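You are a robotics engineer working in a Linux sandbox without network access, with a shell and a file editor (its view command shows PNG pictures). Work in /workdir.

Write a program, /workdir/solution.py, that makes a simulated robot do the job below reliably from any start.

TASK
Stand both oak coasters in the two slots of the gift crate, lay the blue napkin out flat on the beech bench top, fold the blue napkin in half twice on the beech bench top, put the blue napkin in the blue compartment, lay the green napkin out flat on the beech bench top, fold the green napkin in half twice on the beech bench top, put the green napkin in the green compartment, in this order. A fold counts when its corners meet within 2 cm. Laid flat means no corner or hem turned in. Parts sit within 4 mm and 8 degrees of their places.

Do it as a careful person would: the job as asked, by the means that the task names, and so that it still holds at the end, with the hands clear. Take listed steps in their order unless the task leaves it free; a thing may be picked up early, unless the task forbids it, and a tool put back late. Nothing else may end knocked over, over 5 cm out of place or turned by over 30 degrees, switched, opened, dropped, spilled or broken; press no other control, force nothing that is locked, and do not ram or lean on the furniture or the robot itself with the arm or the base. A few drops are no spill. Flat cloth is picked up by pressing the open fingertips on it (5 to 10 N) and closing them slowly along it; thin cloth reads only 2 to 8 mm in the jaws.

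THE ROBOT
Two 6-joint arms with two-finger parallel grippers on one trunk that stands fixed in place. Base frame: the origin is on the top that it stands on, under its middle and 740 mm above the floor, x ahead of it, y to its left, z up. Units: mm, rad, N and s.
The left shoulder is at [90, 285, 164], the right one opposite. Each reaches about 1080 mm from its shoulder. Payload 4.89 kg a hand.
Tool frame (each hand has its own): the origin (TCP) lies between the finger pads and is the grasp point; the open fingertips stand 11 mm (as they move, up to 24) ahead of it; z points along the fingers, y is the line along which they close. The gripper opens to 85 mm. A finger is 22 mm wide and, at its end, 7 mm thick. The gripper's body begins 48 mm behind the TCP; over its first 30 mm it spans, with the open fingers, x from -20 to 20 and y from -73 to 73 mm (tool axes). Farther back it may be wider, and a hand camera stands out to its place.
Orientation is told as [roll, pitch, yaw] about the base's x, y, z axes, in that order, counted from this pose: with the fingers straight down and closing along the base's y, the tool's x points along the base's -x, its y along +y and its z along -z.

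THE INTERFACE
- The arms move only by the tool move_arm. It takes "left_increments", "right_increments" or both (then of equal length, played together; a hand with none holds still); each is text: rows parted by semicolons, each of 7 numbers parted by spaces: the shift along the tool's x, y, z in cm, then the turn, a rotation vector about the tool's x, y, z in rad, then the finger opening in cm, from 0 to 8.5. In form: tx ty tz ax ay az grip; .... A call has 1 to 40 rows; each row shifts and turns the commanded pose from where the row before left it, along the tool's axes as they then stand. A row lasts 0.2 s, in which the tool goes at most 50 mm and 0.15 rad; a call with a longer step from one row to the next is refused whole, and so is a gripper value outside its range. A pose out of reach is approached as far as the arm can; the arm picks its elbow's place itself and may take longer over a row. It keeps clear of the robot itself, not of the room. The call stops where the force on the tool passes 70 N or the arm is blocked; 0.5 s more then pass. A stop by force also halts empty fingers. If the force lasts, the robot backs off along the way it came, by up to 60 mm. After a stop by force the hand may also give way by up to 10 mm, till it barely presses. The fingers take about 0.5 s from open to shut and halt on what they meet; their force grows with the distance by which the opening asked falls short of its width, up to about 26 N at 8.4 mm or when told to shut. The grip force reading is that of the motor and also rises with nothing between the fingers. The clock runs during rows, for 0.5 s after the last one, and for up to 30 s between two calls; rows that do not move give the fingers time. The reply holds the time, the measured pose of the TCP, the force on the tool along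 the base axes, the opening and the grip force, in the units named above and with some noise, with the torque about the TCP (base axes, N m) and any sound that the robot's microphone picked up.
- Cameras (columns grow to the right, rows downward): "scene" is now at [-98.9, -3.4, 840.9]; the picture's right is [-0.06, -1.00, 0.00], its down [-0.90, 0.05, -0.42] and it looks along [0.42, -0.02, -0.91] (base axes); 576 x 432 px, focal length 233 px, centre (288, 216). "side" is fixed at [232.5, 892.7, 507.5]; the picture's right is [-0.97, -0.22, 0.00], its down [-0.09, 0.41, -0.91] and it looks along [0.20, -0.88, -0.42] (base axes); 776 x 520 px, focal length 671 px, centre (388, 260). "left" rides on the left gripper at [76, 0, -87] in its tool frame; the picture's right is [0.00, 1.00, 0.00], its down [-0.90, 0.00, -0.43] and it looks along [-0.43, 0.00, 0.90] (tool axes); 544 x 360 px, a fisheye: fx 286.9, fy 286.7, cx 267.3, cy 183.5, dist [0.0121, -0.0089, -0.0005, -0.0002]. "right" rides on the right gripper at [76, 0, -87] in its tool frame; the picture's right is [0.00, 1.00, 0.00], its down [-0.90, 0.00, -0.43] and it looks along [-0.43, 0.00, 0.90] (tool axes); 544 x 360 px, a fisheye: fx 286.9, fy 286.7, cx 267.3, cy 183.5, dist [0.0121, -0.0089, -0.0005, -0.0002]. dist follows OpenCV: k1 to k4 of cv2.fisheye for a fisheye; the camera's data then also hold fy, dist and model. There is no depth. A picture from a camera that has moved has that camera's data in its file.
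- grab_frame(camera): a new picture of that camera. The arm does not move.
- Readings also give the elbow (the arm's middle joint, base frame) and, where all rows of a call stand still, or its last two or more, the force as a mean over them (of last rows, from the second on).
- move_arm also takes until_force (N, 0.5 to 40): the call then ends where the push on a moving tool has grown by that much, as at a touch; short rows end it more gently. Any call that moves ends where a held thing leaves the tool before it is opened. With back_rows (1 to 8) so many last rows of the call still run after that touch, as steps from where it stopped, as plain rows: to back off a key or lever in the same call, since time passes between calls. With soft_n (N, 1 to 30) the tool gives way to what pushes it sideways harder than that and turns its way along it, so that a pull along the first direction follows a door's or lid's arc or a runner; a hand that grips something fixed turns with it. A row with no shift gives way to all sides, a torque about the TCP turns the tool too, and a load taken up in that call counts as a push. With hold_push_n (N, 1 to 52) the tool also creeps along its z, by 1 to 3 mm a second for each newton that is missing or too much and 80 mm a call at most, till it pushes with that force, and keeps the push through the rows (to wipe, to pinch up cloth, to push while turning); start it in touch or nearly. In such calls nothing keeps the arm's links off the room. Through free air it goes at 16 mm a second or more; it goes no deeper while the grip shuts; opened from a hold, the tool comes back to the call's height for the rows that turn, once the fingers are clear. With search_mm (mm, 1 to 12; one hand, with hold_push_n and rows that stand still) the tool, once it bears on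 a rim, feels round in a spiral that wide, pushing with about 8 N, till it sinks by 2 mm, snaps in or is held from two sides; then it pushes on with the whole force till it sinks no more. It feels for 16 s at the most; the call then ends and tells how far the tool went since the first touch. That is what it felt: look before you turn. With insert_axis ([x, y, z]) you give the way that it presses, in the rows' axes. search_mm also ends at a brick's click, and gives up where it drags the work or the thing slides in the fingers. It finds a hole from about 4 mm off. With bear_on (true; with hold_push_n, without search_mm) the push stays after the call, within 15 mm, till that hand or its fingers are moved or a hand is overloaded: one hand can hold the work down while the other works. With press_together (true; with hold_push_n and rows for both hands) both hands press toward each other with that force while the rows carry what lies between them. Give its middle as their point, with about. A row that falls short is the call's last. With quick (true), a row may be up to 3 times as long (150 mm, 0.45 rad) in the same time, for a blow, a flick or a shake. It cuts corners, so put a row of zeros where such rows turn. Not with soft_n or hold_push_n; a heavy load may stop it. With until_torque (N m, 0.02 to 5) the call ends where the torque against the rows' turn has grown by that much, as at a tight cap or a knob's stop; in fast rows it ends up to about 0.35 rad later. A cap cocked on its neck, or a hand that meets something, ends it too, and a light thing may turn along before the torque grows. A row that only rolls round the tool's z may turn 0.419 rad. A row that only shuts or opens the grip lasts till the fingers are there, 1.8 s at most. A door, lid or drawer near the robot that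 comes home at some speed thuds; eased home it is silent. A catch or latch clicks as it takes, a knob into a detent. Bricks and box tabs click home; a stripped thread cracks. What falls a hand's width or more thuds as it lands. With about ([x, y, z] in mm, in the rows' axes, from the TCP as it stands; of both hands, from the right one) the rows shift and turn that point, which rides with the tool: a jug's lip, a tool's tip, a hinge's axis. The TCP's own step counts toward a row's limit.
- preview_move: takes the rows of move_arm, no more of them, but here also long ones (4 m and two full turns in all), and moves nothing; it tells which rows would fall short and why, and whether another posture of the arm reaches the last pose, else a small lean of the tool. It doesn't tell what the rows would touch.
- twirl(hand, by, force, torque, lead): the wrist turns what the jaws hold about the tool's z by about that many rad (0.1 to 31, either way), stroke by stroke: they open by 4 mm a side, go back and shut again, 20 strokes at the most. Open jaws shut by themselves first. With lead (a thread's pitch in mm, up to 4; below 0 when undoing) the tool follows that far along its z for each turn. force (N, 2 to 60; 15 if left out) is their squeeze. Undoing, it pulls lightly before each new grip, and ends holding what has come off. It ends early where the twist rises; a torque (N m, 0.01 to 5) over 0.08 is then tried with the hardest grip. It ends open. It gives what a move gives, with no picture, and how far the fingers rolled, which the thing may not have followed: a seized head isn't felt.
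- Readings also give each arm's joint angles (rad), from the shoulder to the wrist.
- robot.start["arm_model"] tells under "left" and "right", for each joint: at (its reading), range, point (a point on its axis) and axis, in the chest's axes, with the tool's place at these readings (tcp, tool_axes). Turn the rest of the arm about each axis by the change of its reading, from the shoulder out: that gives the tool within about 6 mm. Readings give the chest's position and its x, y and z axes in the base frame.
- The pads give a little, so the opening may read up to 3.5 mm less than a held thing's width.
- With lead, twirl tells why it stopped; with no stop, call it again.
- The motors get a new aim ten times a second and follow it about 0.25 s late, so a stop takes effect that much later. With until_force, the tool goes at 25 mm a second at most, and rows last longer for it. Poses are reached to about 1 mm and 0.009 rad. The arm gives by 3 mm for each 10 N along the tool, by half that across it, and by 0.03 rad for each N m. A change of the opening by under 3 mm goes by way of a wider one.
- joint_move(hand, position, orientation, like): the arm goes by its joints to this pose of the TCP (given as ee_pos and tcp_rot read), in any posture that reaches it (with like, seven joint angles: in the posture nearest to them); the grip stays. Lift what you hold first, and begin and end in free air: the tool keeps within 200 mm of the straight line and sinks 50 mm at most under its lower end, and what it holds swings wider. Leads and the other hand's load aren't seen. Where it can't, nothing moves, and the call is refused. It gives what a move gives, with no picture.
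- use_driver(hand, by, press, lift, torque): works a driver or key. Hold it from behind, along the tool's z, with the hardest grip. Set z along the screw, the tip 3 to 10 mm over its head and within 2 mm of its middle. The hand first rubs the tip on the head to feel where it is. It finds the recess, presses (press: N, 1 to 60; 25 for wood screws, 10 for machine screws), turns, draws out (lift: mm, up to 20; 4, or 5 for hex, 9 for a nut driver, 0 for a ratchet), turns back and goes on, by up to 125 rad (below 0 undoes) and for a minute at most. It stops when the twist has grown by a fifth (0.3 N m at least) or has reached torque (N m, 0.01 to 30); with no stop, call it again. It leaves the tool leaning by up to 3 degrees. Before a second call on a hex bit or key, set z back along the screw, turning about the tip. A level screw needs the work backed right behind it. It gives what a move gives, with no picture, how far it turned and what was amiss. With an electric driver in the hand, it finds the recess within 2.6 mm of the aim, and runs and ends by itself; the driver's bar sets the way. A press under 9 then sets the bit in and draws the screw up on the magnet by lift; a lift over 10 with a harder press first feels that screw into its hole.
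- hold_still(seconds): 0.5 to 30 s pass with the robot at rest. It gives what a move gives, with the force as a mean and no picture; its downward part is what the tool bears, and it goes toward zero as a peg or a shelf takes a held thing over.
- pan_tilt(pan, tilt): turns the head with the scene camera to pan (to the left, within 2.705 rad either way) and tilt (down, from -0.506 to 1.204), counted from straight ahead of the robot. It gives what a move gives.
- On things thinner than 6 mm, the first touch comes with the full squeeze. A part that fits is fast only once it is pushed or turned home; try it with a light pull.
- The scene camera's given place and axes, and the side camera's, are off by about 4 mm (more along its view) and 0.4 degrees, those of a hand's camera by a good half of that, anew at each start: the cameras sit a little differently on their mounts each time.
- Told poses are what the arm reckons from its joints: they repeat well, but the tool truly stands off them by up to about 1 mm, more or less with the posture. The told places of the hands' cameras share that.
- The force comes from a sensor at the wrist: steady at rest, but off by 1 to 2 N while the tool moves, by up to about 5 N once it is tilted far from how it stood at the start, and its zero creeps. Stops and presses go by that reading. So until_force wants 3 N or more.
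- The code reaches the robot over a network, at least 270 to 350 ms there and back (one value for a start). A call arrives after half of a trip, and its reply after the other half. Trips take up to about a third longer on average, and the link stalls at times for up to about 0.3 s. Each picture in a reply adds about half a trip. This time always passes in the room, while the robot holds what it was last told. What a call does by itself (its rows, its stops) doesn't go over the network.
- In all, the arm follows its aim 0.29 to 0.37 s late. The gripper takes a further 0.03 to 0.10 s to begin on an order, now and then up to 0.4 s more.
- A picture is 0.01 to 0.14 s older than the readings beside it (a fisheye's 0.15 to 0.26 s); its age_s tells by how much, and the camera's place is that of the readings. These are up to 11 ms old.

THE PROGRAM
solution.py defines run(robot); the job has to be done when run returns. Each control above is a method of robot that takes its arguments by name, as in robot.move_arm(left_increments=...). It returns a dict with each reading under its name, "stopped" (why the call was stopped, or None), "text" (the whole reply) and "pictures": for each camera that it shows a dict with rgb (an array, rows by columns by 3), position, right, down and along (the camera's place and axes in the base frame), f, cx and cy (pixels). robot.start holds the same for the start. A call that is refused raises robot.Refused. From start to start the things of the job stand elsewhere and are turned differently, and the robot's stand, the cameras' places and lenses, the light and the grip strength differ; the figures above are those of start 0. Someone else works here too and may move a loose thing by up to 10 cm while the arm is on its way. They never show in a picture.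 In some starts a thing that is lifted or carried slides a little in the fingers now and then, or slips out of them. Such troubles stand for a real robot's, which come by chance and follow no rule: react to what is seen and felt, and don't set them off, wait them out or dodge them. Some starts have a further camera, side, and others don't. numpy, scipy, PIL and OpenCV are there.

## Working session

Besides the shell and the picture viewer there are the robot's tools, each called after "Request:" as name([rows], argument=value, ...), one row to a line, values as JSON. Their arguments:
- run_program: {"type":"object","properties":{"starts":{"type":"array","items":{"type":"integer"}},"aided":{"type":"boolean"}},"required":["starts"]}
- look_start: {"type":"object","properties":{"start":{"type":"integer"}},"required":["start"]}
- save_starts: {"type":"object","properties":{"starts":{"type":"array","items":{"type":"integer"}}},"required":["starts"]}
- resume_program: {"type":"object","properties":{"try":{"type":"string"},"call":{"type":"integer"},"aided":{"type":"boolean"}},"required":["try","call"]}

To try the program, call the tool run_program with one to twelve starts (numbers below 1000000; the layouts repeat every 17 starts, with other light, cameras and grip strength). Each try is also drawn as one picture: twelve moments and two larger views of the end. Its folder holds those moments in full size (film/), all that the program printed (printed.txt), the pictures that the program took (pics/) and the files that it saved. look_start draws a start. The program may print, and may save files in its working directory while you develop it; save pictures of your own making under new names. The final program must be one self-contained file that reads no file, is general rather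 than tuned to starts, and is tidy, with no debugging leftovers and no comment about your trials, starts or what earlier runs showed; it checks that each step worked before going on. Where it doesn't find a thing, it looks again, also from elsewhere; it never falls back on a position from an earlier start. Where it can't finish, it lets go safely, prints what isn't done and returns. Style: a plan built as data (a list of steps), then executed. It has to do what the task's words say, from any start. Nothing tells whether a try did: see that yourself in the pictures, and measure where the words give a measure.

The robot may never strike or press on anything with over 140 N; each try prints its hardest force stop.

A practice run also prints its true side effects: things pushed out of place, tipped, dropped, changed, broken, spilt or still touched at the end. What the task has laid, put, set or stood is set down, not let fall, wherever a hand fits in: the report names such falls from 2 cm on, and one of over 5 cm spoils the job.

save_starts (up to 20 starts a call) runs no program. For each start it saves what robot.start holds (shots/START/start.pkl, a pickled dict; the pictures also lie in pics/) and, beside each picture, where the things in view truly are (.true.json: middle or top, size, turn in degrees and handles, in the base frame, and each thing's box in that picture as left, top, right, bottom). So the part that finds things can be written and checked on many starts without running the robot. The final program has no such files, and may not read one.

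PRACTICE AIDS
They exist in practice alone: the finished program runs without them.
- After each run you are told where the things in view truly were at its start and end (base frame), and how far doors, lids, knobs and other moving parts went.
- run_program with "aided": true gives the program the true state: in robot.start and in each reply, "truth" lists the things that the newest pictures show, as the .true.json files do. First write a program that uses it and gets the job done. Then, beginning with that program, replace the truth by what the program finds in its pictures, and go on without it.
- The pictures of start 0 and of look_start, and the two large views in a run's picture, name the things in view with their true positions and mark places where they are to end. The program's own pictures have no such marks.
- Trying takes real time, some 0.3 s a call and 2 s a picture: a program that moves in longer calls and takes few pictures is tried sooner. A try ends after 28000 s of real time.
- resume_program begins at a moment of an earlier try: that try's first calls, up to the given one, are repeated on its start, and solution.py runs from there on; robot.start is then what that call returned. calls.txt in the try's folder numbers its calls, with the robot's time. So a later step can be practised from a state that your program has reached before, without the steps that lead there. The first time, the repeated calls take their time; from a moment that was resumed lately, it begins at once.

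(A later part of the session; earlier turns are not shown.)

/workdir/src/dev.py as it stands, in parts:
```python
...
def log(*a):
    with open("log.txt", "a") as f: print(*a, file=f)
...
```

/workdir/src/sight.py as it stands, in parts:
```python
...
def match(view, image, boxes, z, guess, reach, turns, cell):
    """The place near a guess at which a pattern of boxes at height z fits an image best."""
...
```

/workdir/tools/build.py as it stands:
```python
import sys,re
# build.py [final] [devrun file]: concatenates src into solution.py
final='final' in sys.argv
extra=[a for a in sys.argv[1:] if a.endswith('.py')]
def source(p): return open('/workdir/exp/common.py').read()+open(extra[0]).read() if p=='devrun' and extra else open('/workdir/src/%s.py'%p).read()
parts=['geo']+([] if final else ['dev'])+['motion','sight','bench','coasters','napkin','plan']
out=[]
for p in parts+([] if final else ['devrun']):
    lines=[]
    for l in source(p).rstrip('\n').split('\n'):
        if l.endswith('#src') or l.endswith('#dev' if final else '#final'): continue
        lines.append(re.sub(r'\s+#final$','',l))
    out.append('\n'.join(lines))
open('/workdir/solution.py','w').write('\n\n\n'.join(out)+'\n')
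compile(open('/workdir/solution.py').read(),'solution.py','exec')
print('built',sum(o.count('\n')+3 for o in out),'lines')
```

View /workdir/view/a.png

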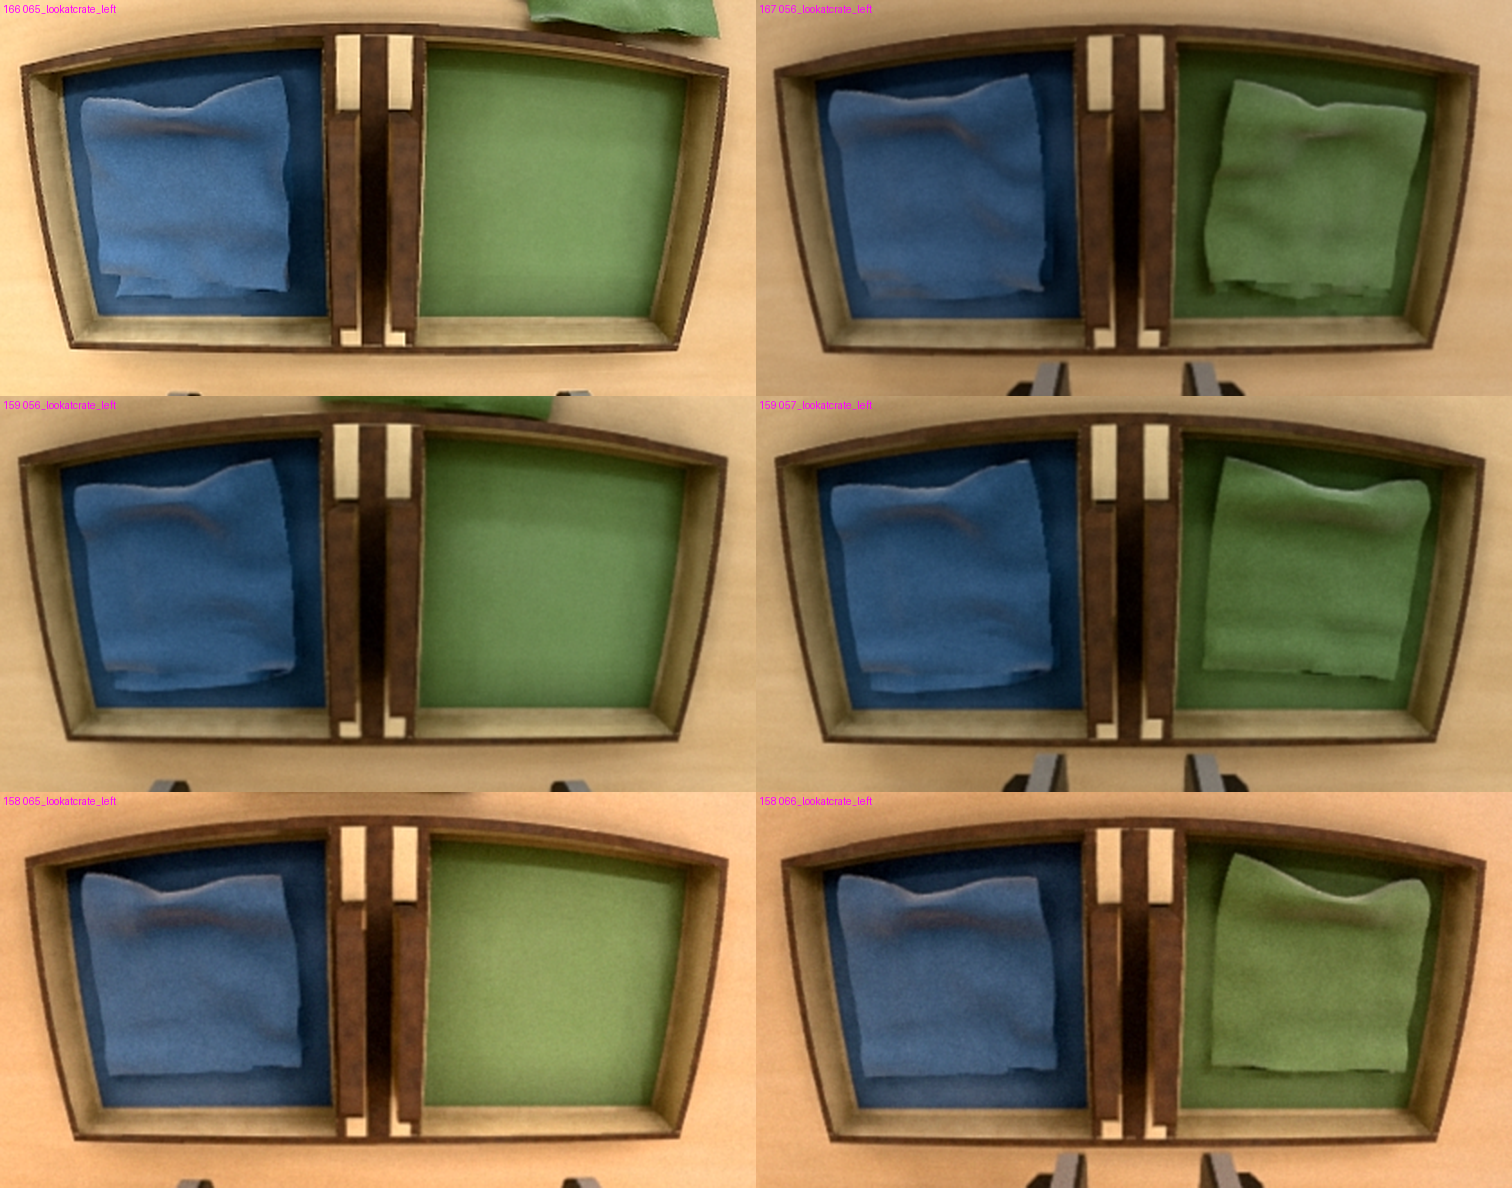

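```bash
cd /workdir; cat > tools/cure.py <<'E'
import glob,re,collections
# after a smoothing/stroking round that did not end flat: what came next, and did that round end flat?
res=collections.defaultdict(list); strokes=[]
for f in sorted(glob.glob('runs/05[2-9]_start*/log.txt')+glob.glob('runs/060_start*/log.txt')):
    ev=[]
    for l in open(f):
        if l.startswith('seen area'):
            m=re.match(r'seen area ([\d.]+) quad .* sides \[(.*?)\] dents \[(.*?)\] t ([\d.]+)',l)
            ev.append(('see',float(m[1]),max(map(float,m[3].split())),float(m[4])))
        elif l.startswith('SMOOTH'): ev.append(('m',))
        elif l.startswith('STROKE'): ev.append(('k',float(re.search(r'dent (\d+)',l)[1])))
        elif l.startswith('tip '): ev.append(('S',))
        elif l.startswith('hems [('): ev.append(('H',))
        elif l.startswith('DONE lay'): ev.append(('F',))
        elif l.startswith('BACK'): ev.append(('B',))
    last=None; prev=None
    for i,e in enumerate(ev):
        if e[0]=='see': last=e; continue
        if e[0]=='k':
            nx=next((x for x in ev[i+1:] if x[0]=='see'),None)
            if nx: strokes.append((prev, e[1], last[2], nx[2]))
        if e[0] in 'SH' and prev in ('m','k'):
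            seq=''; out='?'; seenm=False
            for x in ev[i:]:
                if x[0]=='see': t=x[3]; continue
                if x[0]=='F': out='flat'; break
                if x[0] in 'SH' and seenm: out='no'; break
                seenm|=x[0] in 'mk'; seq+=x[0]
            res[e[0], 'dent>=14' if last[2]>=14 else 'small'].append((out,seq,last[1],last[2]))
        prev=e[0]
for k,v in sorted(res.items()):
    print(k,collections.Counter(o[0] for o in v)); print('   ',[(o[0][0],o[1],o[2],o[3]) for o in v])
for p in 'mk':
    v=[s for s in strokes if s[0]==p]
    for lo,hi in((0,10),(10,14),(14,99)):
        w=[s for s in v if lo<=s[1]<hi]; print('stroke after',p,lo,hi,len(w),'helped',sum(s[3]<s[2]-4 for s in w))
E
python3 tools/cure.py
```

```text
('H', 'dent>=14') Counter({'?': 5, 'no': 4, 'flat': 3})
    [('?', 'HHS', 0.44, 14.0), ('n', 'Hmkk', 0.96, 18.0), ('f', 'Hmk', 1.0, 17.0), ('f', 'Hm', 0.91, 15.0), ('f', 'Hm', 0.89, 20.0), ('?', 'H', 0.98, 14.0), ('n', 'Hmkmk', 0.93, 29.0), ('?', 'Hmkk', 0.94, 22.0), ('n', 'Hmkk', 0.92, 14.0), ('n', 'Hmkkm', 0.95, 17.0), ('?', 'Hmkk', 0.9, 21.0), ('?', 'H', 0.97, 25.0)]
('H', 'small') Counter({'flat': 7, '?': 5, 'no': 4})
    [('?', 'Hm', 0.92, 8.0), ('?', 'HSHmk', 0.48, 5.0), ('n', 'Hm', 0.88, 8.0), ('?', 'H', 0.46, 9.0), ('n', 'Hmm', 0.9, 8.0), ('?', 'HS', 0.46, 10.0), ('?', 'HHSHmkm', 0.35, 13.0), ('f', 'Hm', 0.96, 12.0), ('n', 'Hmkkm', 0.96, 10.0), ('f', 'Hmkkm', 0.94, 8.0), ('f', 'Hm', 0.91, 12.0), ('f', 'Hmk', 0.97, 13.0), ('f', 'Hmk', 0.89, 12.0), ('f', 'Hm', 0.88, 9.0), ('f', 'Hm', 0.95, 9.0), ('n', 'Hmkkm', 0.92, 12.0)]
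('S', 'dent>=14') Counter({'no': 5, '?': 5, 'flat': 1})
    [('n', 'SHmm', 0.18, 23.0), ('?', 'SSSHmkm', 0.2, 26.0), ('?', 'SHSHmkm', 0.28, 21.0), ('?', 'SHmkkm', 0.17, 19.0), ('n', 'SHmkm', 0.38, 33.0), ('?', 'SHmm', 0.17, 33.0), ('n', 'SHmkkm', 0.29, 15.0), ('?', 'SHm', 0.29, 32.0), ('n', 'SHm', 0.19, 23.0), ('n', 'SHHmkkm', 0.94, 29.0), ('f', 'SHmkkm', 0.94, 31.0)]
('S', 'small') Counter({'?': 2})
    [('?', 'S', 0.5, 3.0), ('?', 'SHH', 0.89, 9.0)]
stroke after m 0 10 18 helped 1
stroke after m 10 14 11 helped 3
stroke after m 14 99 35 helped 20
stroke after k 0 10 9 helped 1
stroke after k 10 14 13 helped 0
stroke after k 14 99 9 helped 2
```

```bash
cd /workdir; python3 tools/build.py final; wc -l solution.py; sed -n 1,330p solution.py
```

```text
built 1522 lines
1520 solution.py
"""Packs the gift crate: two coasters into its slots, two napkins laid out, folded twice and put away.

Lengths are in mm and angles in rad, in the robot's base frame.
"""
import re
from collections import namedtuple
from functools import partial

import cv2
import numpy as np
from scipy import ndimage
from scipy.spatial.transform import Rotation

SIDE = 250.0  # of a napkin
CRATE = np.array([90.0, 198.0])  # half its length and width
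COMPARTMENT = 84.0  # half its side
COMPARTMENT_Y = {"green": 108.0, "blue": -108.0}
SLOT_Y = 12.25
RIM_TOP, FLOOR_TOP = 36.0, 6.0
COASTER_TOP = 98.0  # as it stands in its holder
WORK_SPOT = np.array([230.0, 0.0])  # the stretch of bench before the crate that both hands reach
UP = np.array([0.0, 0.0, 1.0])


class Trouble(Exception):
    """A step did not go as planned."""


class Overload(Trouble):
    """The robot stopped a move at its force limit."""


# ---------------------------------------------------------------- geometry

def length(v):
    return float(np.linalg.norm(v))


def unit(v):
    return v / max(length(v), 1e-9)


def heading(angle):
    return np.array([np.cos(angle), np.sin(angle)])


def bearing(v):
    return float(np.arctan2(v[1], v[0]))


def left_of(v):
    return np.array([-v[1], v[0]])


def cross(a, b):
    return a[..., 0] * b[..., 1] - a[..., 1] * b[..., 0]


def nearest_angle(angle, middle, period=2 * np.pi):
    return (angle - middle + period / 2) % period - period / 2 + middle


def spin(angle):
    return Rotation.from_euler("z", angle).as_matrix()


def degrees_within(most, step):
    return np.radians(np.arange(-most, most + step / 2, step))


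def grid(*marks):
    return np.stack(np.meshgrid(*marks, indexing="ij"), -1)


def meeting(a, u, b, v):
    """Where the line through a along u meets that through b along v."""
    return a + u * cross(b - a, v) / (cross(u, v) or 1e-9)


def fit_line(points):
    """A point on the best line, its direction from the first point to the last, and the scatter about it."""
    middle = points.mean(0)
    _, spread, axes = np.linalg.svd(points - middle, full_matrices=False)
    return middle, axes[0] * np.sign(axes[0] @ (points[-1] - points[0]) + 1e-9), spread[-1] / np.sqrt(len(points))


def sides(corners):
    return list(zip(corners, np.roll(corners, -1, 0)))


def side_lengths(corners):
    return np.array([length(b - a) for a, b in sides(corners)])


def facing(corners, way):
    """The corners in an order that begins with the two of the side that faces that way."""
    return np.roll(corners, -int(np.argmax([(a + b) @ way for a, b in sides(corners)])), 0)


class Place:
    """A middle and a turn on the bench; score tells how well a picture bore it out."""

    def __init__(self, middle, yaw, score=0.0):
        self.middle, self.yaw, self.score = np.array(middle, float), float(yaw), score
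        self.axes = np.array([heading(yaw), left_of(heading(yaw))])

    def at(self, points):
        return self.middle + np.asarray(points, float) @ self.axes

    def local(self, points):
        return (np.asarray(points, float) - self.middle) @ self.axes.T

    def clearance(self, points, half):
        """How far the nearest of the points stays outside a box that is centred here."""
        return (np.abs(self.local(points)) - half).max(-1).min()


class View:
    """A picture with its camera's place and lens."""

    def __init__(self, picture):
        self.rgb = np.ascontiguousarray(picture["rgb"])
        self.pos = np.array(picture["position"], float)
        u, _, vt = np.linalg.svd(np.array([picture["right"], picture["down"], picture["along"]], float))
        self.axes = u @ vt
        self.f = np.array([picture["f"], picture.get("fy", picture["f"])], float)
        self.c = np.array([picture["cx"], picture["cy"]], float)
        self.dist = np.array(picture["dist"], float) if picture.get("model") == "fisheye" else None

    def bend(self, theta):
        t2, k = theta * theta, self.dist
        return theta * (1 + t2 * (k[0] + t2 * (k[1] + t2 * (k[2] + t2 * k[3]))))

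    def project(self, points):
        q = (np.asarray(points, float) - self.pos) @ self.axes.T
        if self.dist is None:
            xy = q[..., :2] / np.maximum(q[..., 2:], 1e-3)
        else:
            r = np.maximum(np.linalg.norm(q[..., :2], axis=-1, keepdims=True), 1e-9)
            xy = q[..., :2] / r * self.bend(np.minimum(np.arctan2(r, q[..., 2:]), 1.5))
        return xy * self.f + self.c

    def rays(self, pixels):
        xy = (np.asarray(pixels, float) - self.c) / self.f
        if self.dist is None:
            d = np.concatenate([xy, np.ones_like(xy[..., :1])], -1)
        else:
            r = np.maximum(np.linalg.norm(xy, axis=-1, keepdims=True), 1e-9)
            theta = r.copy()
            for _ in range(6):
                theta += r - self.bend(theta)
            d = np.concatenate([xy / r * np.sin(theta), np.cos(theta)], -1)
        d = d @ self.axes
        return d / np.linalg.norm(d, axis=-1, keepdims=True)

    def on_level(self, pixels, z):
        """The points of the level z that these pixels show."""
        d = self.rays(pixels)
        return (self.pos + d * ((z - self.pos[2]) / np.minimum(d[..., 2:], -1e-3)))[..., :2]

    def pixels(self, points, z):
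        return self.project(np.concatenate([points, np.full_like(points[..., :1], z)], -1))

    def sample(self, image, points, z):
        """An image's values at a grid of points on the level z; zero where the camera does not see them."""
        return cv2.remap(image, self.pixels(points, z).astype(np.float32), None, cv2.INTER_LINEAR)

    def blank(self, image, place, half, levels, zoom=1):
        """Clears the part of an image, enlarged by zoom, that shows a box."""
        points = place.at(grid(*[np.linspace(-h, h, 9) for h in half]).reshape(-1, 2))
        pixels = np.concatenate([self.pixels(points, z) for z in levels])
        cv2.fillConvexPoly(image, cv2.convexHull(np.round(pixels * zoom).astype(np.int32)), 0)


# ---------------------------------------------------------------- moving the arms

HANDS = ("left", "right")
OUTWARD = {"left": 1.0, "right": -1.0}
OTHER = {"left": "right", "right": "left"}
ARM_BASE = {hand: np.array([60.0, 420.0 * OUTWARD[hand]]) for hand in HANDS}
FINGERS_DOWN = np.diag([-1.0, 1.0, -1.0])
OPEN = 85.0
TIP = 24.0  # how far the shut fingertips stand ahead of the TCP


def turned(yaw=0.0, pitch=0.0, roll=0.0):
    """Tool axes for an orientation as the robot tells it."""
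    return Rotation.from_euler("xyz", [roll, pitch, yaw]).as_matrix() @ FINGERS_DOWN


def turn_between(a, b):
    return Rotation.from_matrix(a.T @ b).as_rotvec()


def tip_ahead(opening):
    """How far the fingertips stand ahead of the TCP."""
    return np.sqrt(56.8 ** 2 - (opening / 2 - 5.4) ** 2) - 32.0


def mid_yaw(hand, pos):
    """The yaw at which the last wrist joint is in the middle of its range, with the tool upright at pos."""
    reach = np.asarray(pos)[:2] - ARM_BASE[hand]
    return bearing(reach) + OUTWARD[hand] * np.arcsin(min(127.0 / length(reach), 1.0))


def ramp(rows):
    """Parts of a way, for a move that speeds up and slows down and needs so many rows at full speed."""
    speeds = np.ones(int(np.ceil(rows)) + 1)
    speeds[[0, -1]] = 0.5
    return np.cumsum(speeds) / speeds.sum()


class Pose:
    """A tool pose with a finger opening."""

    def __init__(self, pos, axes, grip):
        self.pos, self.axes, self.grip = np.array(pos, float), axes, float(grip)

    def but(self, by=0.0, z=None, axes=None, grip=None):
        new = Pose(self.pos + by, self.axes if axes is None else axes, self.grip if grip is None else grip)
        if z is not None:
            new.pos[2] = z
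        return new

    def spun(self, angle):
        return self.but(axes=spin(angle) @ self.axes)

    def toward(self, other, part):
        turn = Rotation.from_rotvec(turn_between(self.axes, other.axes) * part).as_matrix()
        return Pose(self.pos + (other.pos - self.pos) * part, self.axes @ turn,
                    self.grip + (other.grip - self.grip) * part)

    def yaw(self, hand):
        """The yaw, unwrapped to lie within the range of that hand's wrist."""
        return nearest_angle(bearing(-self.axes[:, 0]), mid_yaw(hand, self.pos))

    def fingertips(self):
        return self.pos + self.axes[:, 2] * tip_ahead(self.grip)


def parked(hand):
    return Pose([330, 290 * OUTWARD[hand], 300], turned(-0.8 * OUTWARD[hand]), OPEN)


def halfway(hand):
    """A pose between an upright tool and one that looks across to the other hand."""
    return Pose([330, 150 * OUTWARD[hand], 310], turned(-1.08 * OUTWARD[hand], -0.5), OPEN)


def rows_text(start, poses):
    rows = []
    for pose in poses:
        shift = start.axes.T @ (pose.pos - start.pos) / 10
        values = [*shift, *turn_between(start.axes, pose.axes), np.clip(pose.grip, 0, OPEN) / 10]
        rows.append(" ".join(f"{value:.5f}" for value in values))
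        start = pose
    return ";".join(rows)


def straight_tracks(start, goals, step, turn):
    """Even rows from the start poses to the goals."""
    count = int(np.ceil(max(max(length(goal.pos - start[hand].pos) / step, 1e-6,
                                length(turn_between(start[hand].axes, goal.axes)) / turn)
                            for hand, goal in goals.items())))
    return {hand: [start[hand].toward(goal, (i + 1) / count) for i in range(count)] for hand, goal in goals.items()}


def gentle_tracks(start, goals, step, turn):
    """Rows that begin and end slowly and turn each wrist the way round that its range allows."""
    ways, count = {}, 2
    for hand, goal in goals.items():
        swing = goal.yaw(hand) - start[hand].yaw(hand)
        unswung = goal.spun(-swing)
        ways[hand] = (unswung, swing)
        angle = np.hypot(swing, length(turn_between(start[hand].axes, unswung.axes)))
        count = max(count, length(goal.pos - start[hand].pos) / step, angle / turn)
    return {hand: [start[hand].toward(unswung, part).spun(swing * part) for part in ramp(count)]
            for hand, (unswung, swing) in ways.items()}


class Arms:
    """Both arms, moved by absolute poses. A leg is a dict that gives a pose for each hand that moves."""

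    def __init__(self, robot):
        self.robot, self.reply = robot, robot.start
        self.aim = {hand: self.measured(hand) for hand in HANDS}
        self.holding = {}  # for each hand that holds something, the opening below which it has lost it

    def opening(self, hand):
        return self.reply[hand + "_opening"]

    def measured(self, hand):
        roll, pitch, yaw = self.reply[hand + "_tcp_rot"]
        return Pose(self.reply[hand + "_ee_pos"], turned(yaw, pitch, roll), min(self.opening(hand), OPEN))

    def play(self, tracks, **options):
        """Sends one pose a row for each hand named; tells whether a touch that was watched for ended it."""
        count = len(next(iter(tracks.values())))
        for first in range(0, count, 40):
            part = {hand: track[first:first + 40] for hand, track in tracks.items()}
            texts = {hand + "_increments": rows_text(self.aim[hand], part[hand]) for hand in part}
            self.reply = self.robot.move_arm(**texts, **options)
            stop = self.reply["stopped"]
            for hand in part:
                aim, now = part[hand][-1], self.measured(hand)
                astray = length(now.pos - aim.pos) > 8 or length(turn_between(now.axes, aim.axes)) > 0.05
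                self.aim[hand] = now.but(grip=aim.grip) if stop or astray or "hold_push_n" in options else aim
            self.check_holds()
            if stop and "left the tool" in stop:
                done = first + int(re.search(r"\d+|$", stop).group() or 1)
                rest = [{hand: track[i] for hand, track in tracks.items()} for i in range(done, count)]
                return bool(rest) and self.move(*rest, **options)
            if stop and "until_force" not in options:
                raise Overload(stop) if "force" in stop else Trouble(stop)
            if stop:
                return True
        return False

    def check_holds(self):
        lost = [hand for hand, least in self.holding.items() if self.opening(hand) < least]
        for hand in lost:
            del self.holding[hand]
        if lost:
            raise Trouble(f"the {lost[0]} hand lost its hold")

    def follow(self, legs, make_tracks, step, turn, options):
        hands = [hand for hand in HANDS if any(hand in leg for leg in legs)]
        last, tracks = dict(self.aim), {hand: [] for hand in hands}
        for leg in legs:
            part = make_tracks(last, {hand: leg.get(hand, last[hand]) for hand in hands}, step, turn)
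```

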